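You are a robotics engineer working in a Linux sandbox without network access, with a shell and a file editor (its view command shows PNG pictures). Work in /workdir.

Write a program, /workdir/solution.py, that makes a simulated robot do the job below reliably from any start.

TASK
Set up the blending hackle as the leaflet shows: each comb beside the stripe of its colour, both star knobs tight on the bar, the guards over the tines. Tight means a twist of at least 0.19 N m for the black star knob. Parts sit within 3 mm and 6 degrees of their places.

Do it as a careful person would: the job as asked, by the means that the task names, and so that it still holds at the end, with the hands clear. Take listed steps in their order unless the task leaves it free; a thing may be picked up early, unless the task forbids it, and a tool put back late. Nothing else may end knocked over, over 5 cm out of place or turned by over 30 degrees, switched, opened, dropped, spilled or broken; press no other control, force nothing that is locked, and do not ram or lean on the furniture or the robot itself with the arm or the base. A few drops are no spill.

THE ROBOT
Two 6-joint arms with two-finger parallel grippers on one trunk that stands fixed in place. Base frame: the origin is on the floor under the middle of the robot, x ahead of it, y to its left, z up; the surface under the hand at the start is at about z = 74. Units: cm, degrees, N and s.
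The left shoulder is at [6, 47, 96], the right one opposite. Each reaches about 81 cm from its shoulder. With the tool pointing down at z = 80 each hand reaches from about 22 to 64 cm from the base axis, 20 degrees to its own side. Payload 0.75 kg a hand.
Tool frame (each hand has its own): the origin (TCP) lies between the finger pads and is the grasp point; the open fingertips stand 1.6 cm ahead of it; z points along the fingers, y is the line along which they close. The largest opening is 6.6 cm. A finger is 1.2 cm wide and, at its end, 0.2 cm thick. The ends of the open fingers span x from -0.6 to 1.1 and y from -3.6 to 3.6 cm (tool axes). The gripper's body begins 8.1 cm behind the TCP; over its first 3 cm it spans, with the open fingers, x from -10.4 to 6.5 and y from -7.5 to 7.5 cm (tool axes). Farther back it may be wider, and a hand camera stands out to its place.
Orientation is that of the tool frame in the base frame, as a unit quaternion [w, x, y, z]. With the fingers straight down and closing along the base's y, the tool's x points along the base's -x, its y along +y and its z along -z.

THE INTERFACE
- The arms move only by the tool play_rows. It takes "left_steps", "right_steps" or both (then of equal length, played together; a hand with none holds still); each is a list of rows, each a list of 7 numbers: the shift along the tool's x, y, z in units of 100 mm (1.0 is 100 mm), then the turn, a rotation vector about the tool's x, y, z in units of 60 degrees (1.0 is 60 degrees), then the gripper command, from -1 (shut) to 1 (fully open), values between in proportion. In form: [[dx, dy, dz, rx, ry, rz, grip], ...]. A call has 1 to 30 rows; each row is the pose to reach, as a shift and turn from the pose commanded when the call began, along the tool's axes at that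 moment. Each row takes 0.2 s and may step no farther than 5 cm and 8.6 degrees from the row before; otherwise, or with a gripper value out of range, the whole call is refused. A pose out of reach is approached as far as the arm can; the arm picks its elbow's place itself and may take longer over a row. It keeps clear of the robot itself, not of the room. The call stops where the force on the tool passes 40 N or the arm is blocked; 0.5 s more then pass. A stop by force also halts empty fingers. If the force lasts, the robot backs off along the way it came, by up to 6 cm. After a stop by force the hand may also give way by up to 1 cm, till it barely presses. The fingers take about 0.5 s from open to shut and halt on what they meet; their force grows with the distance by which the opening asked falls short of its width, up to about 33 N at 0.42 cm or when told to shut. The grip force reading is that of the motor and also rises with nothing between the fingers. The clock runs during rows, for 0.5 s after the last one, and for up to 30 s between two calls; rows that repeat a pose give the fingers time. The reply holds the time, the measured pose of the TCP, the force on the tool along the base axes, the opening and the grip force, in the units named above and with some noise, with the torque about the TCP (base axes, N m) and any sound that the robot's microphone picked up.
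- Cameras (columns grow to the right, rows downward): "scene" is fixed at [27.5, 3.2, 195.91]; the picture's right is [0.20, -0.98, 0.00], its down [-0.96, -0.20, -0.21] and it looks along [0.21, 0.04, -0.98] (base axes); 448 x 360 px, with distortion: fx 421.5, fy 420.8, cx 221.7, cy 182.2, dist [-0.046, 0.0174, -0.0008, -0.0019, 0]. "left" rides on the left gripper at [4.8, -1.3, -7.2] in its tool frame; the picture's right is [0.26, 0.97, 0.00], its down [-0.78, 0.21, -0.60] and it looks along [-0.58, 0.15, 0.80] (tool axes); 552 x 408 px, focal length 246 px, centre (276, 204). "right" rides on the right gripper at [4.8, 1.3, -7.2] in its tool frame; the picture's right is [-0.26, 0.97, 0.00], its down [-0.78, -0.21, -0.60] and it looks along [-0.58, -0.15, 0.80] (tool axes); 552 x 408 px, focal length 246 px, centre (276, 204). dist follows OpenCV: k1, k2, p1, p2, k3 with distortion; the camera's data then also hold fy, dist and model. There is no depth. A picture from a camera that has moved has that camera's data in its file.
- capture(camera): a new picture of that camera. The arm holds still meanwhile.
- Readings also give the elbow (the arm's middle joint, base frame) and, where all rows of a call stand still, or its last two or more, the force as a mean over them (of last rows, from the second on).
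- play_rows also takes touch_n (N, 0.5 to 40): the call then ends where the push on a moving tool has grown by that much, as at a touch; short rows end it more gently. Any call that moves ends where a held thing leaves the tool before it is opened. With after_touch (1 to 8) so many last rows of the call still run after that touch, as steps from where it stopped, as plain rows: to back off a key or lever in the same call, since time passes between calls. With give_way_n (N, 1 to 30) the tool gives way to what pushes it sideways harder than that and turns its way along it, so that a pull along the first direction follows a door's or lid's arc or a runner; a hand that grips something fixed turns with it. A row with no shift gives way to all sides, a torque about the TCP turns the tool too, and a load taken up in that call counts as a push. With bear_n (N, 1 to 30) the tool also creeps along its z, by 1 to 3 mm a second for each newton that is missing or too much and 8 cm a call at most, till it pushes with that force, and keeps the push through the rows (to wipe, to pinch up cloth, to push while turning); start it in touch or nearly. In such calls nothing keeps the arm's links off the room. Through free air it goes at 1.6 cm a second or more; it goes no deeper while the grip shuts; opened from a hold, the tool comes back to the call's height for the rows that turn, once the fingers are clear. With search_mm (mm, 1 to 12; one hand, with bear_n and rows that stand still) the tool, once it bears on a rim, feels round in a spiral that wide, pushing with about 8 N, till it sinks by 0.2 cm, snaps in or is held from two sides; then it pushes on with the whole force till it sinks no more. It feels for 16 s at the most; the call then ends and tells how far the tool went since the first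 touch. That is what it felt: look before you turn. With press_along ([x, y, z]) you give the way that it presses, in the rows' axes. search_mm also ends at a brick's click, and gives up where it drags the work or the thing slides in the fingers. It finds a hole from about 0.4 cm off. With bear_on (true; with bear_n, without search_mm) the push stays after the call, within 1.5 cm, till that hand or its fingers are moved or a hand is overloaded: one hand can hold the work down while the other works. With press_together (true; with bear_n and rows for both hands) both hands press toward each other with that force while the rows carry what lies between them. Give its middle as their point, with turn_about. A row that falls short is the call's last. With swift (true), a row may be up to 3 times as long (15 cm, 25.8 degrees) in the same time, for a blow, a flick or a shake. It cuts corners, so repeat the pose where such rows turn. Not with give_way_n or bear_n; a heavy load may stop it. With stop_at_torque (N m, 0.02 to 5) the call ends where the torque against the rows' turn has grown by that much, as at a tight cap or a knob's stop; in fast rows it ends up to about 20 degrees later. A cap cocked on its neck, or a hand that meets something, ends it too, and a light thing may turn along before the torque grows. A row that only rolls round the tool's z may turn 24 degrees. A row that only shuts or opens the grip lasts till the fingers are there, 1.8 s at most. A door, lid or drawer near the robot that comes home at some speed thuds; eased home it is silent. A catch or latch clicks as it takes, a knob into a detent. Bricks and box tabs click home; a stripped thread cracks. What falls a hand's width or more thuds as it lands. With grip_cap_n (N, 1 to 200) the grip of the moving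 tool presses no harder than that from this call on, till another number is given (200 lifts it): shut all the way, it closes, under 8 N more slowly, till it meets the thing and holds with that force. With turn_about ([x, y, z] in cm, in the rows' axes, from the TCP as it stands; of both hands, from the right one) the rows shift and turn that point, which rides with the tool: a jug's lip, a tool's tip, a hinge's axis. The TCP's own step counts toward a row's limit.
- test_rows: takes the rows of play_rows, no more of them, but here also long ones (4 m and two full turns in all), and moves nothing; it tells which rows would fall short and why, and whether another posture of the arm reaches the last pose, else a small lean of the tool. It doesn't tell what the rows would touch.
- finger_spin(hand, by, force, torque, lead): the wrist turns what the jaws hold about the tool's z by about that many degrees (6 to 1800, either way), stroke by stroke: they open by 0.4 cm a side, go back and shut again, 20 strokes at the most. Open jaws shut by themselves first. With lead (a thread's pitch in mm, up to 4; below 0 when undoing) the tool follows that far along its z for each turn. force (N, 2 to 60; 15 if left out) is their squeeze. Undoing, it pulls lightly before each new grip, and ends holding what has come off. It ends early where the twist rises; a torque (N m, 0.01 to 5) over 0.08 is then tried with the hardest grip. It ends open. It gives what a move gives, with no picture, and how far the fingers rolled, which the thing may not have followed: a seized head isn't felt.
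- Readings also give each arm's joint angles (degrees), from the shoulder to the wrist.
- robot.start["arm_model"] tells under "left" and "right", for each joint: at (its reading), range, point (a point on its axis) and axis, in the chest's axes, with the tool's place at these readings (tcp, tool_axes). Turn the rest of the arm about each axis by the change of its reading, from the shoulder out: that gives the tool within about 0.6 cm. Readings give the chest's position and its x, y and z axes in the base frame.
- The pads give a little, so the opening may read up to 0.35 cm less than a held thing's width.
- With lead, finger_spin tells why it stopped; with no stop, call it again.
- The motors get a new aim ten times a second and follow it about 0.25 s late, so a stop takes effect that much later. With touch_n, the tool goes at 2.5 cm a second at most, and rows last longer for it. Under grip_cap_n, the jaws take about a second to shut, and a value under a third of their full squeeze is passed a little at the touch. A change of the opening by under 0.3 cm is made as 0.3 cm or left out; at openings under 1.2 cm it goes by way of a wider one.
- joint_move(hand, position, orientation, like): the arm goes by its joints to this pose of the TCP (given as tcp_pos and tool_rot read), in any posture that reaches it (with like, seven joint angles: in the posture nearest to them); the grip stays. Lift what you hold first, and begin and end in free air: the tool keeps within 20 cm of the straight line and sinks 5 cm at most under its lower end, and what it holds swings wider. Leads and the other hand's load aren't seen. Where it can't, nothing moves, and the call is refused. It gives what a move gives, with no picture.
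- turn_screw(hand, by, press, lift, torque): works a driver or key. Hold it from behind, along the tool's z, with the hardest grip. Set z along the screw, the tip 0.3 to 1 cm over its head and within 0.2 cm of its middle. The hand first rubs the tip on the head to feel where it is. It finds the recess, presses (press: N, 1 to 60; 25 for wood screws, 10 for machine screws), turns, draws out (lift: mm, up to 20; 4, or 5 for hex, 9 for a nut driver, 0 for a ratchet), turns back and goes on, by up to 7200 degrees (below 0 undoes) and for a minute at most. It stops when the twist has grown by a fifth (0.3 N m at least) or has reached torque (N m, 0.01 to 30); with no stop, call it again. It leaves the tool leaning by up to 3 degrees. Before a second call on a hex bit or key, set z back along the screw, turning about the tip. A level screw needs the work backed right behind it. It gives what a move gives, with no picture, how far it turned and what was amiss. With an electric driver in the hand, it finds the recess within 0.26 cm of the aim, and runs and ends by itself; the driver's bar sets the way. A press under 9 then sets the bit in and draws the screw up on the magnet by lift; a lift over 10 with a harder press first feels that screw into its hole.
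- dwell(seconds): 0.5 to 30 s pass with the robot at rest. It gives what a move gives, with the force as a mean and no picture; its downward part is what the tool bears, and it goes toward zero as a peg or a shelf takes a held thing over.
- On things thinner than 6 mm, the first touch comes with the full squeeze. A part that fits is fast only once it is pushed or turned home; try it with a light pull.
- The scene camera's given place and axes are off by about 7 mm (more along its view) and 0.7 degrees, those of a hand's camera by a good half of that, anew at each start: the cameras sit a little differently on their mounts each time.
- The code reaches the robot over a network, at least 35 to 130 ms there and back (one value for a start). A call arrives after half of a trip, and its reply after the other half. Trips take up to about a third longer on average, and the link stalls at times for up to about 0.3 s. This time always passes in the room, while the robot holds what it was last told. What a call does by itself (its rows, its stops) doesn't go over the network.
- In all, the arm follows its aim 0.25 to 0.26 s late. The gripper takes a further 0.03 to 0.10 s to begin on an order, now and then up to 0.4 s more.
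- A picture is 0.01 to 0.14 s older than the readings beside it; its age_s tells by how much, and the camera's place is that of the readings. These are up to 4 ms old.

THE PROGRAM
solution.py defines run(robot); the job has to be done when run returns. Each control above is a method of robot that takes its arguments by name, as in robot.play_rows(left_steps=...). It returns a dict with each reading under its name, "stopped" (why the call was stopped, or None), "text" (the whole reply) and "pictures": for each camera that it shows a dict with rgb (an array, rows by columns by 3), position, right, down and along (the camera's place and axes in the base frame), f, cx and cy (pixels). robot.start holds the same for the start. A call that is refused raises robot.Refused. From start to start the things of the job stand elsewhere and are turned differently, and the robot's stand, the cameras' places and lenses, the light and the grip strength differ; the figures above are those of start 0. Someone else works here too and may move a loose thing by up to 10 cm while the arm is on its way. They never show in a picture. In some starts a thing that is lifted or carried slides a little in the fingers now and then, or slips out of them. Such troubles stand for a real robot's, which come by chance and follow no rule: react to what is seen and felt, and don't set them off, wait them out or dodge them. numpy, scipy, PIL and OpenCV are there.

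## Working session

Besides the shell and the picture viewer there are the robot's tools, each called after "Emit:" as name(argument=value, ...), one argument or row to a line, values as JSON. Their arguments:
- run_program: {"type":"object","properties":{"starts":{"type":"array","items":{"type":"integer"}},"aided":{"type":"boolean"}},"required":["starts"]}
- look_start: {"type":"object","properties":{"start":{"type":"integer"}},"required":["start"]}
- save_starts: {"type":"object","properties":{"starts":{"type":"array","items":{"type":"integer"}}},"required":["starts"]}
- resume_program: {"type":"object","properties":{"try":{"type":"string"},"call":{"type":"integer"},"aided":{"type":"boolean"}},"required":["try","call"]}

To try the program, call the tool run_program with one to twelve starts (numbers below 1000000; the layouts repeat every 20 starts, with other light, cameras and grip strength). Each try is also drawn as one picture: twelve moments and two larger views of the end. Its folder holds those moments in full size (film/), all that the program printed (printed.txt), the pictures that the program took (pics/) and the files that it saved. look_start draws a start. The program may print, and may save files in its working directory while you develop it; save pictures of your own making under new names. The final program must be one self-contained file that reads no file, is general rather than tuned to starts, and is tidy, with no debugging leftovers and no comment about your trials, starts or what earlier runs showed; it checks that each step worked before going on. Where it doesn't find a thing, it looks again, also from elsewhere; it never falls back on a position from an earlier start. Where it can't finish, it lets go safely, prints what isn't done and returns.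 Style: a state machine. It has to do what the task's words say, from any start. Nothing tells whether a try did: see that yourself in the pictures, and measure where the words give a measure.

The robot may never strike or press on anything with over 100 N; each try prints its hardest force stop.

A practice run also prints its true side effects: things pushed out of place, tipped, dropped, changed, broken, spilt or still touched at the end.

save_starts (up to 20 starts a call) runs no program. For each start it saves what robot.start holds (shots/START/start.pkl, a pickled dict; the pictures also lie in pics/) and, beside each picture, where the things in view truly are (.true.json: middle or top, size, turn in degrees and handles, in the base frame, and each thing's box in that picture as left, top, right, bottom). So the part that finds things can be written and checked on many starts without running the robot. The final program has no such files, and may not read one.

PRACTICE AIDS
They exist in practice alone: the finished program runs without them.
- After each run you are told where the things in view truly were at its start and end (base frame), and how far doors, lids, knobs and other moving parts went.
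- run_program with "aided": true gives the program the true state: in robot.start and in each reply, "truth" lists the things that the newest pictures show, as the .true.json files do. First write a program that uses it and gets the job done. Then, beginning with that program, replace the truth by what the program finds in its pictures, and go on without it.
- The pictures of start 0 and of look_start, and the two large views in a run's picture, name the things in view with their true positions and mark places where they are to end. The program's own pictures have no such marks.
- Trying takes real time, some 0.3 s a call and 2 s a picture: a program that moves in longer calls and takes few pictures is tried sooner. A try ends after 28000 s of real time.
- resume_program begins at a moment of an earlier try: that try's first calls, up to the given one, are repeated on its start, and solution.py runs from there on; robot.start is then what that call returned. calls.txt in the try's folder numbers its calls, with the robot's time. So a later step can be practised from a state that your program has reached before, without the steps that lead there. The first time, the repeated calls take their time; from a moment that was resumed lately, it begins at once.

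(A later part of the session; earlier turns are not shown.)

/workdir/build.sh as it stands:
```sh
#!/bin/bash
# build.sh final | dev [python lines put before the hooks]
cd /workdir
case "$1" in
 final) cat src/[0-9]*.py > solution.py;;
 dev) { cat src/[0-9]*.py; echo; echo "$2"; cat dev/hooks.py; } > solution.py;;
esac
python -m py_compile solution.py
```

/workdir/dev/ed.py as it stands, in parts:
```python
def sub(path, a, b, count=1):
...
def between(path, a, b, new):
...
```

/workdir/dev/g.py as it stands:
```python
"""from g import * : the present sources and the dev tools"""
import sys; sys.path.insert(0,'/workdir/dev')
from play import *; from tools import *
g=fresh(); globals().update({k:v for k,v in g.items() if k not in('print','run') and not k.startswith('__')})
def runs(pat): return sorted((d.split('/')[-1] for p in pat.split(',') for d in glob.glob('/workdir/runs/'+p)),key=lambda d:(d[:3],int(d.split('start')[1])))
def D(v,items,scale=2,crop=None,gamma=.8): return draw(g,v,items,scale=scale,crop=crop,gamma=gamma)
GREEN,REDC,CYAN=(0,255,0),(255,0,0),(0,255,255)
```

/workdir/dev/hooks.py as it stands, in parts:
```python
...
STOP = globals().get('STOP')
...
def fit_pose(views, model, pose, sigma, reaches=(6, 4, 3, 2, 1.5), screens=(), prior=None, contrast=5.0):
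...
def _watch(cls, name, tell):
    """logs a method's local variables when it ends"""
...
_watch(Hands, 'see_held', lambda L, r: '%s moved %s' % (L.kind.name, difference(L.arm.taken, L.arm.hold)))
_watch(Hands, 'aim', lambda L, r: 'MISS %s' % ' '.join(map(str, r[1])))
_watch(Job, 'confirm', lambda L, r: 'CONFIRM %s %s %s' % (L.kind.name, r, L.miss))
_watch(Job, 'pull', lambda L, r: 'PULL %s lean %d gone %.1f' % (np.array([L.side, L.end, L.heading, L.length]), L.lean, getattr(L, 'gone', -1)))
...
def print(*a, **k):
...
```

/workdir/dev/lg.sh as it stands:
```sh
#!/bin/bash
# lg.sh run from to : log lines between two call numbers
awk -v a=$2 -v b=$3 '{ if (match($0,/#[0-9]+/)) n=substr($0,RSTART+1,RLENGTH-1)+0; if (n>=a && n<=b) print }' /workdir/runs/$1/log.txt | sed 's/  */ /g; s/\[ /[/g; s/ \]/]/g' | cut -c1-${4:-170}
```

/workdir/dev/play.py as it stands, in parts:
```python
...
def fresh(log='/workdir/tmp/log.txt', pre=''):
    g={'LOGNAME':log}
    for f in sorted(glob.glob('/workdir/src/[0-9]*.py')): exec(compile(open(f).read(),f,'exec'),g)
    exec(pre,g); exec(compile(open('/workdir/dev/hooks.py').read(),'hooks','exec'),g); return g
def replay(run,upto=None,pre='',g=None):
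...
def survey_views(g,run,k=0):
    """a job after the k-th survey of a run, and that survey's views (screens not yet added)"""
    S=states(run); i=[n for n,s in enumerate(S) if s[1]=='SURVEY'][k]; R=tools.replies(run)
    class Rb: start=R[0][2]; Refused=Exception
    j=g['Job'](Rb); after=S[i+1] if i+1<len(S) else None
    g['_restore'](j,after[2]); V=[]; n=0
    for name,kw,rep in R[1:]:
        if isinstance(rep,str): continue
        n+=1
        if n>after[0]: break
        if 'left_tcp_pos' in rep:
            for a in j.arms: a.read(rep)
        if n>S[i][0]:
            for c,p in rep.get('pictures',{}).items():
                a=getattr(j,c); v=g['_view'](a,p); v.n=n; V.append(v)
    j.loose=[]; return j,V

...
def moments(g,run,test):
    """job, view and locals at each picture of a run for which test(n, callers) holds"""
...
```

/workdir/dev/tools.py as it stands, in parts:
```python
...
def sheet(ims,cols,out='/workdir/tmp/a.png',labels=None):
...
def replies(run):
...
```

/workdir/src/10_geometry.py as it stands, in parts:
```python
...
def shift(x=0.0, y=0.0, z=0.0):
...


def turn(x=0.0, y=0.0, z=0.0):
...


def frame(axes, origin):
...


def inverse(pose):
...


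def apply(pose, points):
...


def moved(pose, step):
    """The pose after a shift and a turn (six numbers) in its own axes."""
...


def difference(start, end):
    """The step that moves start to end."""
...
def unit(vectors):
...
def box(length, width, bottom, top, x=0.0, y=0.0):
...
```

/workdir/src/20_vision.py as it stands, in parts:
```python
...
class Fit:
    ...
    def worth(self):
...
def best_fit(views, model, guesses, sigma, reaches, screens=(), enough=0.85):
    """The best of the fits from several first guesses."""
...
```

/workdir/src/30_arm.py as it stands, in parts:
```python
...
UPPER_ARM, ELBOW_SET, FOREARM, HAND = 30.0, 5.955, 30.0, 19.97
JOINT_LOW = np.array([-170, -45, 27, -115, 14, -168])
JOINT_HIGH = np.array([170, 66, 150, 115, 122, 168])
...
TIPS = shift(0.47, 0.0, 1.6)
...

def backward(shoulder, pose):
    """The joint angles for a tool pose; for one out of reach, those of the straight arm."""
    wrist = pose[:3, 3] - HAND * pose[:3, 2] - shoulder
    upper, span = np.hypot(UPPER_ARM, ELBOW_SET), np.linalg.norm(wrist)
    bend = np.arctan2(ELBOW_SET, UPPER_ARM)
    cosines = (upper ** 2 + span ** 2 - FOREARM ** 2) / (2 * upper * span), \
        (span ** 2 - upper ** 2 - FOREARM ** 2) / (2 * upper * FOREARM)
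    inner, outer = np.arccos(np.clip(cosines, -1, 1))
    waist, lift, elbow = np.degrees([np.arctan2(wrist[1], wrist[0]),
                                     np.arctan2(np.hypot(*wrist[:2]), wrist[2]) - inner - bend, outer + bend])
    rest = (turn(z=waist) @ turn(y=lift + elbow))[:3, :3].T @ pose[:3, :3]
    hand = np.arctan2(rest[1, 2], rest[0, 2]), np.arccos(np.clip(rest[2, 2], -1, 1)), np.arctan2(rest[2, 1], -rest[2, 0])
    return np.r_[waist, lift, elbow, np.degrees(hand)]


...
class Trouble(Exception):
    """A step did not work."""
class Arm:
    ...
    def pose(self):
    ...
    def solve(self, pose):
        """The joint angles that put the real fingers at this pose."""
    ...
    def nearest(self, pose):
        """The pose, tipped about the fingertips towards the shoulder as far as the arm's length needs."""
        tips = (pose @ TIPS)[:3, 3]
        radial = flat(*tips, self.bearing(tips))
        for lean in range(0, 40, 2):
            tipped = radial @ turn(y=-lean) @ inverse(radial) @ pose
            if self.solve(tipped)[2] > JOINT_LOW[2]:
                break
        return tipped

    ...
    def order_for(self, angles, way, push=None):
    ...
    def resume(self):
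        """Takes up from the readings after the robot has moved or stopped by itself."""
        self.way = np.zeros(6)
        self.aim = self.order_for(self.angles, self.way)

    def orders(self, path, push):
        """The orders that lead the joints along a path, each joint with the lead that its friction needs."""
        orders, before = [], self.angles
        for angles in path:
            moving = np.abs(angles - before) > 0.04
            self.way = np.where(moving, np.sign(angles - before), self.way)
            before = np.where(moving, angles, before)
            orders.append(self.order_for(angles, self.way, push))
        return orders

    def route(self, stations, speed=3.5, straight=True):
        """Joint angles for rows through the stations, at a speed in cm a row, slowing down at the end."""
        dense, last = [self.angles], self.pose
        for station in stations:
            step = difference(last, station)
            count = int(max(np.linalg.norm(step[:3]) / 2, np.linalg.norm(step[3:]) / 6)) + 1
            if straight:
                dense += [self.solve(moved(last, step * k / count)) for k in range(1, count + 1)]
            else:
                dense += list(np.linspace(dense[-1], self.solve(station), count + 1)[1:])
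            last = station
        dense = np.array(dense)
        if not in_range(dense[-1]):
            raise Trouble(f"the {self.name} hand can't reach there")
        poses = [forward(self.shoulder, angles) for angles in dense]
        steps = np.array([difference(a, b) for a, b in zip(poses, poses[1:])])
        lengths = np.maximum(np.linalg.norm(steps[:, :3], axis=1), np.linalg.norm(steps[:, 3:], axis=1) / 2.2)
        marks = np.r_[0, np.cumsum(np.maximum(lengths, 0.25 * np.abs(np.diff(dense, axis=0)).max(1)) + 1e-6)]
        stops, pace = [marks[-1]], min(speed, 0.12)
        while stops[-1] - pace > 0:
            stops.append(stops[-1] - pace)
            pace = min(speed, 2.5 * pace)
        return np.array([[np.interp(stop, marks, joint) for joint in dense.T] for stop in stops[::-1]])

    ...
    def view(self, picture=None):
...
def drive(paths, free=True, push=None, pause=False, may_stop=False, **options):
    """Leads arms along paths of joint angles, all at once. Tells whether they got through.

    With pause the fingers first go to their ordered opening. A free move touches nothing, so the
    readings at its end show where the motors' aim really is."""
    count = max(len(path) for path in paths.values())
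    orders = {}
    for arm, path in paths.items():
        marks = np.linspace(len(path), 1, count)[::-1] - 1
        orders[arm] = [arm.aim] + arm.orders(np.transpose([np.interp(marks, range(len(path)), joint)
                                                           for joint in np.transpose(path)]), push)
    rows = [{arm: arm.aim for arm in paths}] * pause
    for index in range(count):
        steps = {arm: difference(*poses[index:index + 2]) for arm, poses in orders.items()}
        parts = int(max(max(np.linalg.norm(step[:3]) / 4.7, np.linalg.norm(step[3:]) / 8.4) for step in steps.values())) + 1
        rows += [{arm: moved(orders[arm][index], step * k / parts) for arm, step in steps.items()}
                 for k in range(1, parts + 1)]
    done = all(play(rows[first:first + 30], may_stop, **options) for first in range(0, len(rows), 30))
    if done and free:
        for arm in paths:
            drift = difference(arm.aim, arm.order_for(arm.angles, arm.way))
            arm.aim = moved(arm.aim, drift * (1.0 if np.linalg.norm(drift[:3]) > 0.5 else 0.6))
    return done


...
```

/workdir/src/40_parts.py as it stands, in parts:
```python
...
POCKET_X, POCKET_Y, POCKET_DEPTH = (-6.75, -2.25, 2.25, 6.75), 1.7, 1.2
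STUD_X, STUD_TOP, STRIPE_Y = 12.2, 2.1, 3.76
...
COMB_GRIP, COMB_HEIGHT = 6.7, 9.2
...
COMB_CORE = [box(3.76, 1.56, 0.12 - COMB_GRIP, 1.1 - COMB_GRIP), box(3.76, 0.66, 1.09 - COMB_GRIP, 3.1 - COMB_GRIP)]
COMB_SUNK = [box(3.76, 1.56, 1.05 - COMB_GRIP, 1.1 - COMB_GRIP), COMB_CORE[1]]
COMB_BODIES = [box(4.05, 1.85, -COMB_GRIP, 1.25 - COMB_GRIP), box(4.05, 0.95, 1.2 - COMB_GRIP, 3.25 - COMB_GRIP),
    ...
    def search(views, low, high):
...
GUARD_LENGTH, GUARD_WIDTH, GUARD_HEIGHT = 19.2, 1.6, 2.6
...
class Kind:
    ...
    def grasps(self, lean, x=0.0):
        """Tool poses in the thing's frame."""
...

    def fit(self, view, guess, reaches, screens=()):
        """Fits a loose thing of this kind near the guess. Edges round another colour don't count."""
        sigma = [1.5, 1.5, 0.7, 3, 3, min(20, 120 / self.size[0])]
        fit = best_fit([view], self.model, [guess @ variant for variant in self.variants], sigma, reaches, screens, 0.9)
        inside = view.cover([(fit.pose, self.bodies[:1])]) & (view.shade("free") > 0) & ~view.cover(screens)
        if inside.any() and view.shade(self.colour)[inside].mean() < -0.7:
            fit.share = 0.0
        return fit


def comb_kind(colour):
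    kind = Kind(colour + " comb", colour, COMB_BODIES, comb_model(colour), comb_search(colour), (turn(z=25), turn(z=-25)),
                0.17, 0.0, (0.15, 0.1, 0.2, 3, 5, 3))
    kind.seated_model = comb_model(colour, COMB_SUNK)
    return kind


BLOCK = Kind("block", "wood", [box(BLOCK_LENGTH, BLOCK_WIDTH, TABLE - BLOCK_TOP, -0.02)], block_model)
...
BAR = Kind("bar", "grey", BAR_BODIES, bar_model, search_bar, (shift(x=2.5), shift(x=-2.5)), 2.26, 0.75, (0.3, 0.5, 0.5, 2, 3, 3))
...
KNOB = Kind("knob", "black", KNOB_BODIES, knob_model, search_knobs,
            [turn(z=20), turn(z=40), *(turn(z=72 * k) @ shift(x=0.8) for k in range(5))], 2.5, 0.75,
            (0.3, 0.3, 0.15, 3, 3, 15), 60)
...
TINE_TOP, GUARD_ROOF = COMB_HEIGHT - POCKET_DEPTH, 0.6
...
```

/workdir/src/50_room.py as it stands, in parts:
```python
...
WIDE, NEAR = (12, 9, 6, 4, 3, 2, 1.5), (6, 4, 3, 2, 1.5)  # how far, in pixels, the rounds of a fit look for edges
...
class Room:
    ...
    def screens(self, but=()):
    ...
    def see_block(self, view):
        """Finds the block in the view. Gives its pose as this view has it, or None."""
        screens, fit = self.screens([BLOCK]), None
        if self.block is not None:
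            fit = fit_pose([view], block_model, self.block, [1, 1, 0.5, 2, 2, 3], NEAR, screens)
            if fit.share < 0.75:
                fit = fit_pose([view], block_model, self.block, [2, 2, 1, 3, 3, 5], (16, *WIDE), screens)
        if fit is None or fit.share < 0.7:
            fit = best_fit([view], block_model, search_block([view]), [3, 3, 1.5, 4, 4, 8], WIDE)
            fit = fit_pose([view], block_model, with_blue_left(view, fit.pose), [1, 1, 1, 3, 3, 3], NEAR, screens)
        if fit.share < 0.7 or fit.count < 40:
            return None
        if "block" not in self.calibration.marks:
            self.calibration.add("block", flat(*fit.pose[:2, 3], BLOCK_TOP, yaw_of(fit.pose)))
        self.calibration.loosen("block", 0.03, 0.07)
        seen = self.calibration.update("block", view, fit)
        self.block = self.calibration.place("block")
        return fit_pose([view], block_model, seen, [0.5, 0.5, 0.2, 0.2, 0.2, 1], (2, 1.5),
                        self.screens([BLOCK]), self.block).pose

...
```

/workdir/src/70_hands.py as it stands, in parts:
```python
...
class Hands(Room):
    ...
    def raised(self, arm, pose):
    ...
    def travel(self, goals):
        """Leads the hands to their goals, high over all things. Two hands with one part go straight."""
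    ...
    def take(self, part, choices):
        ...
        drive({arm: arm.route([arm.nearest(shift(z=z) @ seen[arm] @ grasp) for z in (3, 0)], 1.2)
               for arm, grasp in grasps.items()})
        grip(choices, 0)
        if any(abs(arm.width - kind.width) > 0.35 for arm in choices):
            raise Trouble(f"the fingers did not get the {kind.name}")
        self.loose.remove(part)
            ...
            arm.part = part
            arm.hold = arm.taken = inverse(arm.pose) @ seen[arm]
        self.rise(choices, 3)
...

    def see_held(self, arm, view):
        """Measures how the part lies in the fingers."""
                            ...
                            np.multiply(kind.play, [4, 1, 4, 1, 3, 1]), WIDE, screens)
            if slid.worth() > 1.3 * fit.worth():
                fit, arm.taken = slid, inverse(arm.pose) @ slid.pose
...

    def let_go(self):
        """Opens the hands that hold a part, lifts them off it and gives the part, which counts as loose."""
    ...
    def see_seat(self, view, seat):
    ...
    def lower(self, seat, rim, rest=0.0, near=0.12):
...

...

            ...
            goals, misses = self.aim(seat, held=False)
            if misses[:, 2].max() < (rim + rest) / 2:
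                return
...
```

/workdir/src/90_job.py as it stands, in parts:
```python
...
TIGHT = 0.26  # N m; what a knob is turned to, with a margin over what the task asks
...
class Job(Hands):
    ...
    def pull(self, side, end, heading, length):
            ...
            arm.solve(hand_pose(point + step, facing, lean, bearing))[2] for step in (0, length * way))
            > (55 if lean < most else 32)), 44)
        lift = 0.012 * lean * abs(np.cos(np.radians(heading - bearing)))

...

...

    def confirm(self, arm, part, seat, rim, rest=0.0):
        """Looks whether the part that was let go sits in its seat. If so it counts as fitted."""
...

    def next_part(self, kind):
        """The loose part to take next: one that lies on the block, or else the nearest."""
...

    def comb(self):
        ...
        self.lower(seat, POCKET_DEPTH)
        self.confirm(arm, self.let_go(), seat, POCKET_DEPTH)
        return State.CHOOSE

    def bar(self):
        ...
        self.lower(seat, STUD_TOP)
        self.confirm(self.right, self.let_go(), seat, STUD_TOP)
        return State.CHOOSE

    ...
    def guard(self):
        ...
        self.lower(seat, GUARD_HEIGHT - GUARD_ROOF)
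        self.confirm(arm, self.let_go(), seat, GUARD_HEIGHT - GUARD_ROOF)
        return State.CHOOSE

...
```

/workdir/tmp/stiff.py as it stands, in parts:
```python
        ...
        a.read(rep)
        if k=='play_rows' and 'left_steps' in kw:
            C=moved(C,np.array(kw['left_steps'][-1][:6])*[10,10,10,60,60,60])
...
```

View /workdir/tmp/a.png

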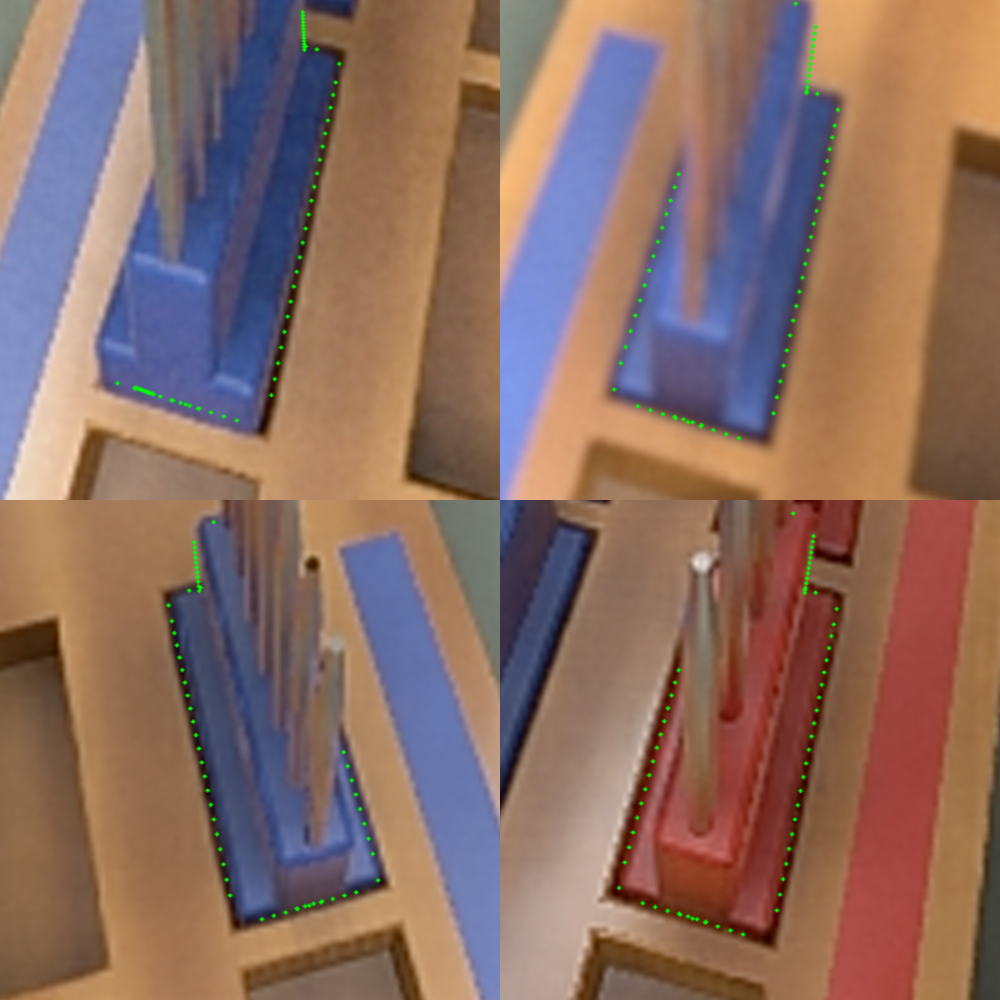

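```bash
cd /workdir && dev/lg.sh 021_start0 136 143 | grep -v see_block; cat > tmp/c.py <<'EOF'
import sys; sys.path.insert(0,'/workdir/dev')
from g import *
ims=[];lab=[]
for j,v,L in moments(g,'021_start0',lambda n,c:n in(138,143,146,148,150,152,154,156)):
    a=v.arm
    if a.part:
        j.see_held(a,v); ims.append(D(v,[(a.pose@a.hold,a.part.kind.model,GREEN,j.screens([a.part]))],2,(290,80,150,170)))
    else: ims.append(D(v,[],2,(290,80,150,170)))
    lab.append(v.n)
sheet(ims,4,labels=lab)
EOF
python tmp/c.py
```

```text
 confirm #136l share 0.84 n 48 CONFIRM blue comb True [0.06 -0.02 0.28 0.23 -0.1 -0.13]
=== CHOOSE #136 t222 real 200
=== COMB #136 t222 real 200
 #137 t228 l rows 25 tip [68.15 36.78 87.74] miss [-0.06 0.19 1.78] lean 15 w 4.04 F [0.8, 0.1, 1.3] 
 sight #138l share 0.80 n 52 blue comb [68.58 36.86 81.53] yaw 62 tilt 0 off [-0.04 -0.11 0.05 1.27 0.27 2.32]
 #139 grip l 1.6 -> 1.54 0.0
 #140 t231 l rows 7 tip [68.26 36.84 79.7] miss [-0.31 -0.02 -1.82] lean 12 w 1.54 F [-18.5, 4.6, 1.6] 
 #141 grip l 0.0 -> 0.12 32.6
 #142 t234 l rows 5 tip [68.24 36.86 82.57] miss [-0.07 0.04 -0.16] lean 13 w 0.12 F [15.2, -4.3, -4.3] 
 see_held #143l share 0.60 n 61 blue comb moved [-0.08 -0.01 0.15 -3.82 4.8 -0.15]
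```

View /workdir/tmp/a.png

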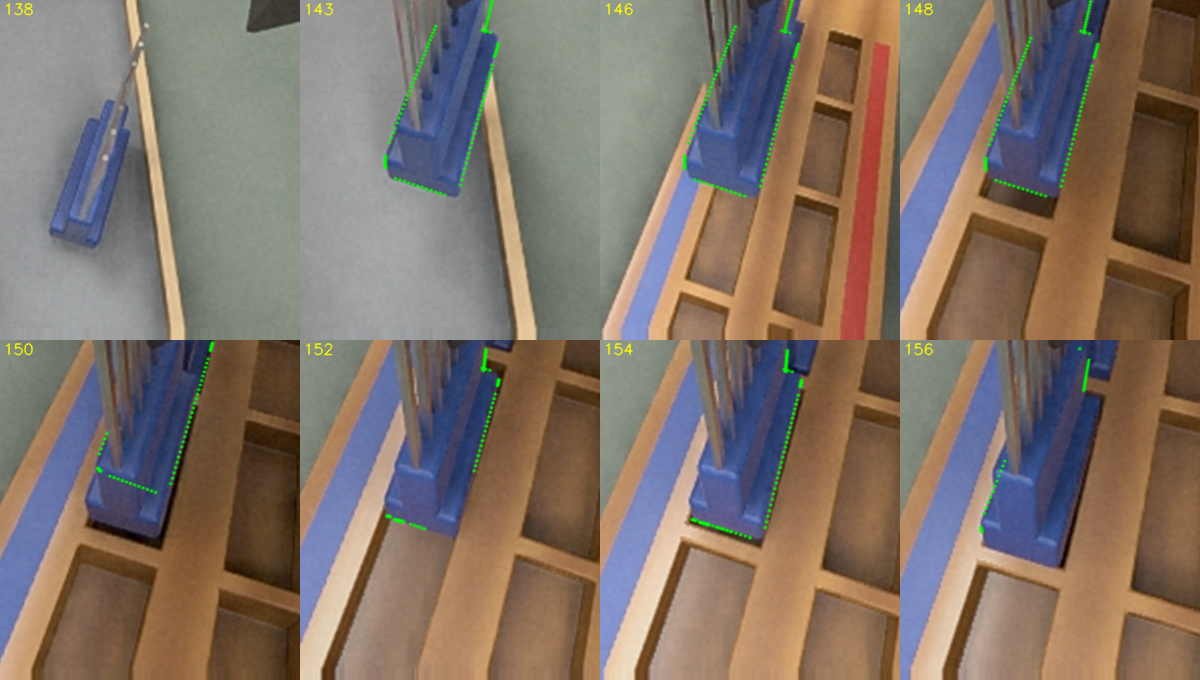

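```bash
cd /workdir && cat > tmp/c.py <<'EOF'
import sys; sys.path.insert(0,'/workdir/dev')
from g import *
R=[r for r in replies('021_start0') if not isinstance(r[2],str)]
for n in (135,137,139,140,141,142):
    k,kw,rep=R[n]; print(n,k,len(kw.get('left_steps',[])),rep['left_tcp_pos'],rep['left_joint angles'],rep['clock'],'|',rep['text'].split('\n')[0][:200])
print(R[137][2]['text'][:1500])
print(np.array(R[137][1]['left_steps'])[-8:]*[10,10,10,60,60,60,1])
EOF
python tmp/c.py; grep -h "rows" runs/021_*/log.txt runs/020_*/log.txt | grep -v push | python -c "
import sys,re,numpy as np
for l in sys.stdin:
    m=np.array(re.search(r'miss \[(.*?)\]',l).group(1).split(),float)
    if np.linalg.norm(m)>0.8: print(' '.join(l.split())[:120])
" | head -60
```

```text
135 play_rows 5 [41.83, -1.27, 87.98] [54.2, 57.5, 0.0, 31.0, -2.4, 86.8, -43.4] 222.0 | clock: 222.0
137 play_rows 25 [67.67, 37.88, 89.36] [12.3, 55.1, 0.0, 34.5, -12.3, 78.2, 70.4] 227.9 | clock: 227.9
139 play_rows 2 [67.67, 37.88, 89.09] [12.3, 55.0, 0.0, 35.2, -12.5, 77.6, 70.9] 229.3 | clock: 229.3
140 play_rows 7 [67.92, 37.92, 81.46] [12.4, 64.7, 0.0, 30.5, -13.2, 76.7, 73.0] 231.3 | clock: 231.3
141 play_rows 2 [67.97, 37.91, 81.49] [12.4, 64.9, 0.0, 29.9, -13.2, 77.0, 73.0] 232.5 | clock: 232.5
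142 play_rows 5 [67.84, 37.93, 84.29] [12.5, 60.3, 0.0, 34.0, -13.4, 75.9, 73.3] 234.1 | clock: 234.1
clock: 227.9
left_tcp_pos: [67.67, 37.88, 89.36]
left_tool_rot: [0.15, -0.471, 0.869, 0.011]
left_contact_force: [0.8, 0.1, 1.3]
left_torque: [-0.04, 0.24, 0.05]
left_grip_width: 4.04
left_grip_force: 0.1
left_joint angles: [12.3, 55.1, 0.0, 34.5, -12.3, 78.2, 70.4]
left_elbow: [33.4, 41.0, 108.31]
right_tcp_pos: [29.73, -34.14, 108.13]
right_tool_rot: [0.102, 0.014, 0.995, 0.014]
right_contact_force: [0.1, 1.4, -0.5]
right_torque: [0.0, 0.01, 0.0]
right_grip_width: 4.02
right_grip_force: 0.1
right_joint angles: [32.1, -23.9, 0.0, 110.3, -4.9, 82.9, 33.8]
right_elbow: [0.31, -50.58, 125.82]
left joints allow a turn about the tool's z of: [240.0, -100.0]
chest position: [0.02, -0.01, 96.0]
chest axes: [[1.0, 0.0, 0.0], [0.0, 1.0, 0.0], [0.0, 0.0, 1.0]]
[[  34.65   19.57    0.15  -17.1    -0.41 -128.48    0.21]
 [  36.94   20.25   -1.74  -19.07   -3.24 -136.03    0.21]
 [  39.37   20.57   -1.92  -20.67   -4.33 -143.5     0.21]
 [  41.89   20.6    -0.38  -22.02   -3.41 -150.94    0.21]
 [  42.26   20.84   -0.88  -22.56   -5.69 -151.91    0.21]
 [  42.3    20.79   -0.13  -22.52   -5.69 -151.73    0.21]
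 [  42.31   20.77    0.17  -22.5    -5.69 -151.66    0.21]
 [  42.32   20.76    0.28  -22.49   -5.69 -151.63    0.21]]
#137 t228 l rows 25 tip [68.15 36.78 87.74] miss [-0.06 0.19 1.78] lean 15 w 4.04 F [0.8, 0.1, 1.3]
#140 t231 l rows 7 tip [68.26 36.84 79.7 ] miss [-0.31 -0.02 -1.82] lean 12 w 1.54 F [-18.5, 4.6, 1.6]
#158 t260 l rows 5 tip [42.32 0.56 85.13] miss [ 0.38 -0.3 0.99] lean 3 w 1.54 F [5.4, -6.8, -0.1]
#160 t262 l rows 6 tip [41.84 3.56 87.96] miss [-0.31 0.1 -0.86] lean 5 w 4.04 F [13.2, -15.1, 0.2]
#169 t274 l rows 12 tip [42.3 1.65 85.39] miss [ 0.59 -0.05 1.77] lean 4 w 0.08 F [-2.0, 4.2, 14.7]
#171 t277 l rows 11 tip [42.89 1.29 85.35] miss [ 0.85 -0.37 2.38] lean 6 w 0.08 F [5.7, -6.6, 20.1]
#173 t283 l rows 28 tip [41.73 3.08 84.75] miss [-0.42 -0.85 0.54] lean 30 w 0.1 F [0.6, 0.0, 24.2]
#175 t287 l rows 15 tip [47.98 2.66 80.39] miss [-0.38 0.73 -1.39] lean 27 w 0.08 F [-5.1, 6.0, 23.5]
#178 t291 l rows 5 tip [46.34 4.22 77.97] miss [-0.85 0.81 -3.02] lean 22 w 1.6 F [1.5, -2.2, -5.5]
#214 t350 l rows 15 tip [66.04 26. 86.74] miss [0.25 0.08 1.4 ] lean 15 w 4.02 F [4.3, -0.9, 0.9]
#217 t353 l rows 7 tip [65.08 25.25 79.82] miss [-0.33 -0.03 -1.49] lean 11 w 1.52 F [-4.0, 1.4, 3.0]
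#110 t184 l rows 9 tip [39.41 -2.21 89.92] miss [ 1.52 -0.69 4.54] lean 10 w 0.21 F [4.1, -3.1, 29.5]
#112 t188 l rows 14 tip [36.46 -2.4 83.7 ] miss [-1.11 0.36 -0.81] lean 6 w 0.13 F [-12.2, 20.5, 26.3]
#114 t190 l rows 4 tip [36.63 -2.51 83.74] miss [-1.04 -0.16 -0.43] lean 7 w 0.16 F [-11.6, 14.8, 25.7]
#116 t192 l rows 4 tip [36.85 -2.77 83.56] miss [-0.87 -0.29 -0.58] lean 8 w 0.18 F [-10.8, 12.7, 24.9]
#118 t194 l rows 5 tip [36.94 -2.84 83.62] miss [-0.84 -0.23 -0.28] lean 8 w 0.18 F [-13.1, 12.3, 12.5]Traceback (most recent call last):
  File "<string>", line 4, in <module>
    m=np.array(re.search(r'miss \[(.*?)\]',l).group(1).split(),float)
               ^^^^^^^^^^^^^^^^^^^^^^^^^^^^^^^^^^^^
AttributeError: 'NoneType' object has no attribute 'group'
```

```bash
cd /workdir && cat > tmp/c.py <<'EOF'
import sys; sys.path.insert(0,'/workdir/dev')
from g import *
out=[]
for run in runs('021_*,020_*,019_*'):
    R=[r for r in replies(run) if not isinstance(r[2],str)]
    for l in open(f'/workdir/runs/{run}/log.txt'):
        m=re.search(r'#(\d+) t\d+ (.) rows (\d+).*miss \[(.*?)\]',l)
        if m and 'push' not in l:
            n=int(m.group(1)); h={'l':'left','r':'right'}[m.group(2)]; q=R[n][2][h+'_joint angles']; ms=np.array(m.group(4).split(),float)
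            if R[n][2][h+'_contact_force'][2]<12: out.append((run,n,q[3],q[1],np.linalg.norm(ms),ms,int(m.group(3))))
E=np.array([o[2] for o in out]); M=np.array([o[4] for o in out])
for a,b in ((20,29),(29,32),(32,35),(35,38),(38,42),(42,50),(50,70),(70,150)):
    k=(E>=a)&(E<b); print(a,b,k.sum(),np.percentile(M[k],[50,90,100]) if k.any() else '')
for o in out:
    if o[4]>.55: print(o[0],o[1],'elbow',o[2],'sh',o[3],o[5],'rows',o[6])
EOF
python tmp/c.py
```

```text
20 29 7 [0.17 0.76 1.1 ]
29 32 12 [0.19 0.33 1.85]
32 35 19 [0.22 1.44 1.79]
35 38 26 [0.17 0.31 0.46]
38 42 33 [0.2  0.28 0.35]
42 50 47 [0.21 0.46 0.92]
50 70 109 [0.2  0.32 3.24]
70 150 578 [0.19 0.34 0.66]
019_start1 104 elbow 111.5 sh -25.9 [-0.13  0.04  0.55] rows 18
019_start1 136 elbow 110.8 sh -25.0 [ 0.02 -0.    0.55] rows 15
019_start1 248 elbow 110.7 sh -25.1 [0.09 0.12 0.55] rows 15
020_start6 25 elbow 47.1 sh 56.7 [ 0.08 -0.22 -0.52] rows 5
020_start10 54 elbow 48.4 sh 57.6 [ 0.03 -0.14 -0.56] rows 5
021_start0 137 elbow 34.5 sh 55.1 [-0.06  0.19  1.78] rows 25
021_start0 140 elbow 30.5 sh 64.7 [-0.31 -0.02 -1.82] rows 7
021_start0 158 elbow 26.6 sh 61.4 [ 0.38 -0.3   0.99] rows 5
021_start0 160 elbow 49.0 sh 46.9 [-0.31  0.1  -0.86] rows 6
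021_start0 178 elbow 69.2 sh 48.2 [-0.85  0.81 -3.02] rows 5
021_start0 214 elbow 33.3 sh 56.8 [0.25 0.08 1.4 ] rows 15
021_start0 217 elbow 34.3 sh 62.7 [-0.33 -0.03 -1.49] rows 7
021_start1 84 elbow 110.6 sh -16.8 [-0.44  0.41 -0.27] rows 5
021_start5 116 elbow 99.7 sh 25.4 [-0.13  0.09 -0.64] rows 5
021_start9 208 elbow 111.5 sh -23.8 [ 0.3   0.42 -0.26] rows 18
```

```bash
cd /workdir && cat > tmp/c.py <<'EOF'
import sys; sys.path.insert(0,'/workdir/dev')
from play import *
g=fresh(); P=g['play']
def play(rows,*a,**k):
    arm=next(iter(rows[0])); n=arm.robot.n+1
    if n in (137,214,140):
        print(n,'from',g['backward'](arm.shoulder,arm.aim),arm.angles)
        for r in rows[-9:]: print('   ',g['backward'](arm.shoulder,r[arm]))
    r=P(rows,*a,**k)
    if n in (137,214,140): print('  ->',arm.angles)
    return r
g['play']=play
replay('021_start0',215,g=g)
EOF
python tmp/c.py
```

```text
137 from [-54.24  55.1   30.82   2.49  86.78  43.18] [-54.19  57.48  31.07   2.34  86.79  43.41]
    [-21.22  55.18  28.62  10.63  84.07 -46.32]
    [-19.15  57.5   27.22  11.15  84.41 -51.93]
    [-17.05  55.4   28.17  11.68  83.68 -57.66]
    [-14.95  55.26  28.44  12.21  83.22 -63.37]
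    [-12.89  57.67  26.86  12.72  83.66 -68.97]
    [-12.52  55.55  30.27  12.86  80.81 -70.21]
    [-12.52  55.49  31.82  12.89  79.33 -70.36]
    [-12.52  55.46  32.44  12.91  78.74 -70.42]
    [-12.52  55.46  32.69  12.91  78.51 -70.45]
  -> [-12.25  54.99  34.84  12.35  77.99 -70.43]
140 from [-12.19  52.8   34.69  12.41  77.93 -70.49] [-12.3   54.94  35.46  12.53  77.41 -71.01]
    [-12.26  55.82  34.52  12.85  76.77 -71.76]
    [-12.41  57.3   33.9   13.13  76.24 -72.5 ]
    [-12.41  58.92  32.93  13.25  76.13 -72.86]
    [-12.4   60.72  31.58  13.21  76.59 -72.69]
    [-12.39  61.94  30.55  13.06  76.9  -72.65]
    [-12.38  62.42  30.13  13.05  77.02 -72.63]
    [-12.38  62.62  29.97  13.05  77.07 -72.63]
  -> [-12.4   64.72  30.46  13.19  76.67 -73.  ]
comb: the blue comb is not seen in the fingers
214 from [-50.36  40.56  60.26  -1.09  69.98  48.97] [-50.32  42.67  60.78  -1.22  69.97  49.07]
    [-32.01  50.94  39.95   0.94  78.61  63.48]
    [-28.87  52.62  36.7    1.28  79.65  66.02]
    [-25.74  54.1   33.83   1.62  80.53  68.56]
    [-22.63  55.73  30.68   1.95  81.52  71.07]
    [-19.56  57.6   27.11   2.27  82.7   73.54]
    [-19.55  55.32  31.99   2.09  78.58  73.89]
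    [-19.55  55.33  33.4    2.06  77.17  74.02]
    [-19.55  55.33  33.96   2.05  76.61  74.07]
    [-19.55  55.34  34.19   2.04  76.38  74.09]
  -> [-19.44  56.79  33.31   2.    77.27  73.9 ]
end of replay (216, 'play_rows')
```

```bash
cd /workdir && cat > tmp/c.py <<'EOF'
import sys; sys.path.insert(0,'/workdir/dev')
from g import *
def tool(h):
    """hold in the fingertip frame: position of the origin, and pitch / roll / yaw"""
    p=inverse(TIPS)@h; n=p[:3,1]*np.sign(p[1,1]); up=p[:3,2]
    return np.r_[p[:3,3],np.degrees([np.arctan2(up[0],-up[2]),np.arcsin(n[2]),np.arcsin(n[0])])]
for run in runs('021_*'):
    for j,v,L in moments(g,run,lambda n,c:c[0]=='take'):
        a=v.arm; t=a.taken; k=a.part.kind
        f=fit_pose([v],k.model,a.pose@a.hold,k.play,WIDE,j.screens([a.part]))
        print(run[4:],v.n,a.name[0],k.name[:3],tool(t),tool(inverse(a.pose)@f.pose),'%.2f %d'%(f.share,f.count),np.sqrt(np.diag(f.covariance)))
EOF
python tmp/c.py
```

```text
start0 103 l blu [ -0.04   0.05   0.03 -20.18  -0.01   0.01] [ -0.05   0.07  -0.1  -20.01   0.15  -0.18] 0.84 73 [0.13 0.05 0.11 0.43 1.33 0.39]
start0 123 l blu [-0.05  0.11  0.03 -8.13  0.19 -0.28] [-0.01  0.1   0.14 -7.89  0.31  0.01] 0.86 62 [0.14 0.06 0.13 0.54 1.3  0.48]
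start0 143 l blu [-0.41 -0.47 -1.71 -8.91 -8.17 -1.28] [ -0.35  -0.5   -1.86 -13.73  -4.4   -0.69] 0.60 61 [0.12 0.09 0.09 0.78 1.37 0.38]
start0 166 l blu [-0.07 -0.07  0.02 -6.32 -0.14 -0.3 ] [-0.05 -0.03  0.08 -6.35 -0.52  1.25] 0.54 40 [0.14 0.07 0.17 0.66 1.38 0.72]
start0 202 l blu [ 0.05  0.09 -0.08 -9.5   1.17  0.35] [  0.12   0.07   0.06 -11.67   0.13   0.51] 0.87 66 [0.14 0.06 0.13 0.53 1.31 0.51]
start0 220 l blu [-0.11  0.6  -1.45 -8.89  8.29  1.23] [-0.08  0.58 -1.32 -7.62  4.69  1.83] 0.67 50 [0.11 0.08 0.12 0.7  1.03 0.55]
start0 238 l blu [-0.07 -0.03 -0.22 -5.79 -0.15 -0.08] [-0.01 -0.13  0.15 -3.13 -0.26 -1.62] 0.61 43 [0.14 0.08 0.13 0.76 1.24 0.54]
start0 263 l red [  0.14  -0.07  -0.08 -13.93  -0.05   0.39] [  0.12  -0.04  -0.24 -13.99  -0.54   0.1 ] 0.90 72 [0.13 0.07 0.09 0.63 1.29 0.39]
start1 44 l blu [  0.05  -0.02   0.03 -14.01   0.15  -0.28] [  0.07   0.04   0.03 -14.21  -0.15   0.6 ] 0.88 73 [0.13 0.05 0.1  0.48 1.31 0.39]
start1 66 l blu [ 0.05  0.01  0.01 -6.33 -0.1  -0.04] [ 0.05  0.04  0.   -6.54  0.05  0.21] 0.93 71 [0.13 0.05 0.08 0.49 1.27 0.36]
start1 106 l blu [-0.03  0.07  0.04 -6.03 -0.03  0.13] [-0.03  0.09  0.1  -5.93  0.41  0.51] 0.97 71 [0.14 0.06 0.1  0.56 1.3  0.4 ]
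start5 78 l blu [  0.12   0.08   0.02 -22.29  -0.06  -0.27] [  0.1    0.1   -0.14 -22.43   0.49   0.44] 0.86 73 [0.12 0.05 0.07 0.44 1.23 0.33]
start5 109 l blu [ -0.06   0.02  -0.25 -22.15  -0.15  -0.01] [ -0.05   0.07  -0.29 -22.     0.27  -0.02] 0.97 84 [0.11 0.05 0.07 0.43 1.16 0.31]
start5 140 l blu [  0.03  -0.03   0.12 -21.94  -0.22  -0.01] [  0.04   0.01   0.08 -21.99   0.15  -0.1 ] 0.94 81 [0.14 0.05 0.08 0.46 1.33 0.35]
start9 72 l blu [  0.01  -0.09   0.08 -20.36   0.45   0.24] [  0.02  -0.     0.04 -20.03  -0.08   0.06] 0.96 94 [0.11 0.05 0.05 0.57 1.14 0.25]
start9 92 l blu [ 0.18  0.09  0.12 -8.32 -0.39 -0.49] [ 0.16  0.07  0.07 -8.53  0.66  0.21] 0.95 80 [0.13 0.05 0.07 0.45 1.25 0.3 ]
start9 111 r blu [ 0.22  0.07 -0.01 -6.32  0.09  1.43] [ 0.27  0.07  0.2  -5.49  0.83 -2.38] 0.83 60 [0.13 0.05 0.1  0.48 1.17 0.39]
start9 132 l blu [ 0.02 -0.07  0.05 -8.11  0.02 -0.02] [ 0.04 -0.01  0.05 -7.9  -0.15  0.15] 0.97 87 [0.13 0.06 0.07 0.64 1.26 0.31]
start9 156 l blu [-0.03 -0.02 -0.14 -5.99 -0.06  0.04] [-0.01  0.02 -0.15 -5.91  0.18  0.12] 0.99 86 [0.13 0.06 0.06 0.64 1.24 0.29]
start9 174 l red [  0.12  -0.06  -0.1  -18.5    0.16  -0.05] [  0.15   0.02   0.05 -18.3    0.11   0.24] 0.97 94 [0.11 0.05 0.05 0.56 1.13 0.25]
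start9 193 l red [ 0.01  0.02  0.06 -8.09 -0.2  -0.02] [ 0.    0.07  0.08 -7.88  0.53  0.07] 0.98 82 [0.13 0.04 0.07 0.41 1.25 0.29]
start9 231 l red [ 0.07 -0.03  0.01 -8.09  0.    0.09] [ 0.07  0.05  0.01 -8.15  0.65 -0.03] 0.98 81 [0.13 0.05 0.08 0.42 1.25 0.29]
```

```bash
cd /workdir && grep -h -B3 "grip . 1.6 ->" runs/021_*/log.txt runs/019*/log.txt | grep MISS | sed 's/  */ /g' | tr '\n' ';'; python - <<'EOF'
import sys; sys.path.insert(0,'dev')
from ed import *
sub('src/30_arm.py','JOINT_LOW = np.array([-170, -45, 27,','JOINT_LOW = np.array([-170, -45, 33,')
sub('src/30_arm.py','''        for lean in range(0, 40, 2):
            tipped''','''        for lean in range(40):
            tipped''')
sub('src/30_arm.py','self.solve(tipped)[2] > JOINT_LOW[2]:','self.solve(tipped)[2] > JOINT_LOW[2] + 1:')
between('src/30_arm.py','    def orders(self','    def route(','''    def orders(self, path, push):
        """The orders that lead the joints along a path, each joint with the lead that its friction needs."""
        orders, before, turned = [], self.angles, self.angles[1]
        for angles in path:
            moving = np.abs(angles - before) > 0.04
            if moving[1] and (angles[1] - before[1]) * self.way[1] <= 0:
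                turned = before[1]
            self.way = np.where(moving, np.sign(angles - before), self.way)
            before = np.where(moving, angles, before)
            orders.append(self.order_for(angles, self.way, push))
        self.drawn = abs(before[1] - turned) >= min(2.5, np.ptp(np.r_[self.angles[1], path[:, 1]]) / 2)
        return orders

    def settle(self):
        """Tells from the readings after a free move where the motors' aim really is.

        A shoulder that turned back at the very end may have stuck anywhere within its friction."""
        ways = [self.way] if self.drawn else [np.r_[self.way[0], way, self.way[2:]] for way in np.linspace(-1, 1, 9)]
        drifts = np.array([difference(self.aim, self.order_for(self.angles, way)) for way in ways])
        sizes = np.linalg.norm(drifts[:, :3], axis=1)
        if sizes.min() > 1.6:
            raise Trouble(f"something is in the {self.name} hand's way")
        self.way = ways[sizes.argmin()]
        self.aim = moved(self.aim, drifts[sizes.argmin()] * (1.0 if sizes.min() > 0.5 else 0.6))

''')
sub('src/30_arm.py','''            drift = difference(arm.aim, arm.order_for(arm.angles, arm.way))
            arm.aim = moved(arm.aim, drift * (1.0 if np.linalg.norm(drift[:3]) > 0.5 else 0.6))
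''','''            arm.settle()
''')
sub('src/30_arm.py','''    With pause the fingers first go to their ordered opening. A free move touches nothing, so the
    readings at its end show where the motors' aim really is."""''','''    With pause the fingers first go to their ordered opening. A free move is one that touches nothing."""''')
sub('src/30_arm.py','''        self.way = np.zeros(6)
        self.aim''','''        self.way, self.drawn = np.zeros(6), False
        self.aim''')
sub('src/90_job.py','> (55 if lean < most else 32)), 44)','> (55 if lean < most else 36)), 44)')
sub('src/40_parts.py','COMB_SUNK = [box(3.76, 1.56, 1.05 - COMB_GRIP, 1.1 - COMB_GRIP), COMB_CORE[1]]','COMB_SUNK = [box(3.8, 1.6, 1.1 - COMB_GRIP, 1.15 - COMB_GRIP), box(3.82, 0.62, 1.14 - COMB_GRIP, 3.2 - COMB_GRIP)]')
sub('src/40_parts.py','''    def fit(self, view, guess, reaches, screens=()):''','''    def squared(self, hold):
        """A pose in the tool's frame after the flat pads have shut on the thing and set it straight."""
        tips = TIPS[:3, 3]
        pinched = apply(inverse(hold), tips) * ([0, 0, 1] if self.symmetry < 180 else [1, 0, 1])
        up = unit(hold[:3, 2] * [1, 0, 1])
        along = unit(np.cross(hold[:3, 1] * (1 if self.symmetry < 180 else [0, 1, 0]), up))
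        result = frame(np.c_[along, np.cross(up, along), up], apply(hold, pinched) * [1, 0, 1])
        return result @ shift(*-pinched)

    def fit(self, view, guess, reaches, screens=()):''')
sub('src/40_parts.py','0.17, 0.0, (0.15, 0.1, 0.2, 3, 5, 3))','0.17, 0.0, (0.15, 0.08, 0.2, 0.8, 2, 1))')
sub('src/70_hands.py','arm.hold = arm.taken = inverse(arm.pose) @ seen[arm]','arm.hold = arm.taken = kind.squared(inverse(arm.pose) @ seen[arm])')
sub('src/70_hands.py','if slid.worth() > 1.3 * fit.worth():','if slid.worth() > 1.3 * fit.worth() and slid.share > 0.7:')
sub('src/70_hands.py','if misses[:, 2].max() < (rim + rest) / 2:','if misses[:, 2].max() < min((rim + rest) / 2, rest + 0.35):')
sub('src/50_room.py','if fit.share < 0.7 or fit.count < 40:','if fit.share < 0.7 or fit.count < (40 if searched else 12):')
sub('src/50_room.py','''        if fit is None or fit.share < 0.7:
            fit = best_fit([view], block_model''','''        searched = fit is None or fit.share < 0.7
        if searched:
            fit = best_fit([view], block_model''')
between('src/90_job.py','    def confirm(','    def next_part','''    def confirm(self, arm, seat):
        """Lets go of the held part and looks from aslant whether it sits in its seat. Then it counts as fitted."""
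        part = self.let_go()
        back = 11 * unit((arm.shoulder - arm.tips) * [1, 1, 0])
        self.travel({arm: self.raised(arm, shift(*back) @ arm.pose)})
        if not self.sits(arm.view(), part, seat):
            raise Trouble(f"the {part.kind.name} does not sit in its place")
        self.loose.remove(part)
        self.fitted.append(part)
        part.pose = seat

    def sits(self, view, part, seat):
        fit = fit_pose([view], part.kind.seated_model, self.see_seat(view, seat), [0.05, 0.05, 0.05, 0.3, 0.3, 0.5],
                       (3, 2, 1.5), self.screens([part, BLOCK]))
        return fit.share > 0.5

''')
sub('src/90_job.py','self.confirm(arm, self.let_go(), seat, POCKET_DEPTH)','self.confirm(arm, seat)')
sub('src/90_job.py','self.confirm(self.right, self.let_go(), seat, STUD_TOP)','self.confirm(self.right, seat)')
sub('src/90_job.py','self.confirm(arm, self.let_go(), seat, GUARD_HEIGHT - GUARD_ROOF)','self.confirm(arm, seat)')
sub('dev/hooks.py',"_watch(Job, 'confirm', lambda L, r: 'CONFIRM %s %s %s' % (L.kind.name, r, L.miss))","_watch(Job, 'sits', lambda L, r: 'CONFIRM %s %s %s' % (L.part.kind.name, r, difference(L.fit.guess, L.fit.pose)))")
sub('dev/hooks.py',"lambda L, r: 'MISS %s' % ' '.join(map(str, r[1])))","lambda L, r: 'MISS %s' % (' '.join(map(str, r[1])) if r else None))")
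EOF
cat > tmp/c.py <<'EOF'
import sys; sys.path.insert(0,'/workdir/dev')
from g import *
for run in runs('021_start0'):
    for j,v,L in moments(g,run,lambda n,c:c[0]=='take'):
        a=v.arm; k=a.part.kind; t=k.squared(a.taken)
        f=fit_pose([v],k.model,a.pose@t,k.play,WIDE,j.screens([a.part]))
        print(run[4:],v.n,difference(a.taken,t),difference(a.pose@t,f.pose),'%.2f %d'%(f.share,f.count))
h=inverse(KNOB.grasps(12)[3])@shift(.1,.2,0)@turn(x=3,y=2); print(difference(h,KNOB.squared(h)))
h=inverse(BAR.grasps(12,-10)[1])@shift(.1,.2,0)@turn(x=3,y=2,z=1); print(difference(h,BAR.squared(h)))
EOF
python tmp/c.py
```

```text
 aim #113l MISS [ 0.01 -0.03 0.08]; aim #133l MISS [ 0.1 -0.1 -0.14]; aim #156l MISS [ 0.17 -0.52 0.57]; aim #210l MISS [ 0.01 -0.1 -0.03]; aim #228l MISS [ 0.07 -0.1 0.09]; aim #253l MISS [ 0.18 -0.05 0.16]; aim #271l MISS [-0.06 -0.05 -0.08]; aim #56l MISS [ 0.13 -0.04 0.16]; aim #74l MISS [ 0.14 -0.05 0.25]; aim #82l MISS [ 0.12 -0.09 0.02]; aim #100l MISS [ 0.06 -0.13 -0.04]; aim #121r MISS [0.26 0.01 0.59]; aim #146l MISS [ 0.04 -0.04 0.06]; aim #164l MISS [ 0.02 -0.04 0.01]; aim #183l MISS [ 0.08 -0.14 -0.03]; aim #201l MISS [ 0.05 -0.04 0.09]; aim #50l MISS [ 0.11 -0.04 0.29]; aim #70l MISS [ 0.09 -0.06 0.07]; aim #100l MISS [ 0.11 -0.04 0.29];start0 103 [ 0.    0.05  0.    0.01 -0.   -0.01] [ 0.   -0.02  0.03 -0.37  0.25 -0.04] 0.82 67
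start0 123 [-0.    0.11 -0.   -0.14 -0.    0.31] [ 0.02 -0.03 -0.07 -0.33  0.08  0.  ] 0.84 62
start0 143 [-0.    0.47 -0.05 -8.27 -0.    0.  ] [-0.2   0.02 -0.04 -0.03  3.11  0.08] 0.82 71
start0 166 [-0.    0.07 -0.   -0.18 -0.    0.29] [-0.01  0.02 -0.09 -0.04 -0.07  0.42] 0.50 36
start0 202 [ 0.    0.09 -0.   -1.21  0.   -0.15] [ 0.11 -0.02 -0.15 -0.22 -1.51  0.28] 0.86 65
start0 220 [-0.    0.59 -0.07 -8.38 -0.    0.06] [ 0.   -0.02 -0.01 -0.14  0.73  0.38] 0.90 69
start0 238 [ 0.   -0.03 -0.    0.16  0.    0.06] [-0.04  0.04 -0.33  0.24  1.88  1.02] 0.56 40
start0 263 [-0.   -0.07  0.   -0.05  0.   -0.39] [ 0.02 -0.02  0.12 -0.04  0.07  0.13] 0.90 71
[ 0.05 -0.05  0.01 -2.5  -2.5  -0.05]
[-0.01 -0.2   0.02 -2.98  0.03 -1.05]
```

```bash
cd /workdir && sed -i 's/rest + 0.35)/rest + 0.45)/' src/70_hands.py && ./build.sh dev "STOP = lambda j, s: j.setbacks > 1" && cat > dev/sum.sh <<'EOF'
#!/bin/bash
# sum.sh 'glob' : the main events of runs
for d in /workdir/runs/$1; do echo "#### $(basename $d)"; grep -E "^===|!!!|CONFIRM|STOP|SOUND|PULL|EXC|Error|TIGHT " $d/log.txt | grep -v CHOOSE | sed 's/  */ /g; s/\[ /[/g; s/ real.*//; s/ sits #[0-9]*. share / /; s/ CONFIRM.*\(True\|False\).*/ \1/; s/=== /|/; s/ pull PULL//' | cut -c1-${2:-130} | tr '\n' ' '; echo; done
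EOF
chmod +x dev/sum.sh
```

```text
(no output)
```

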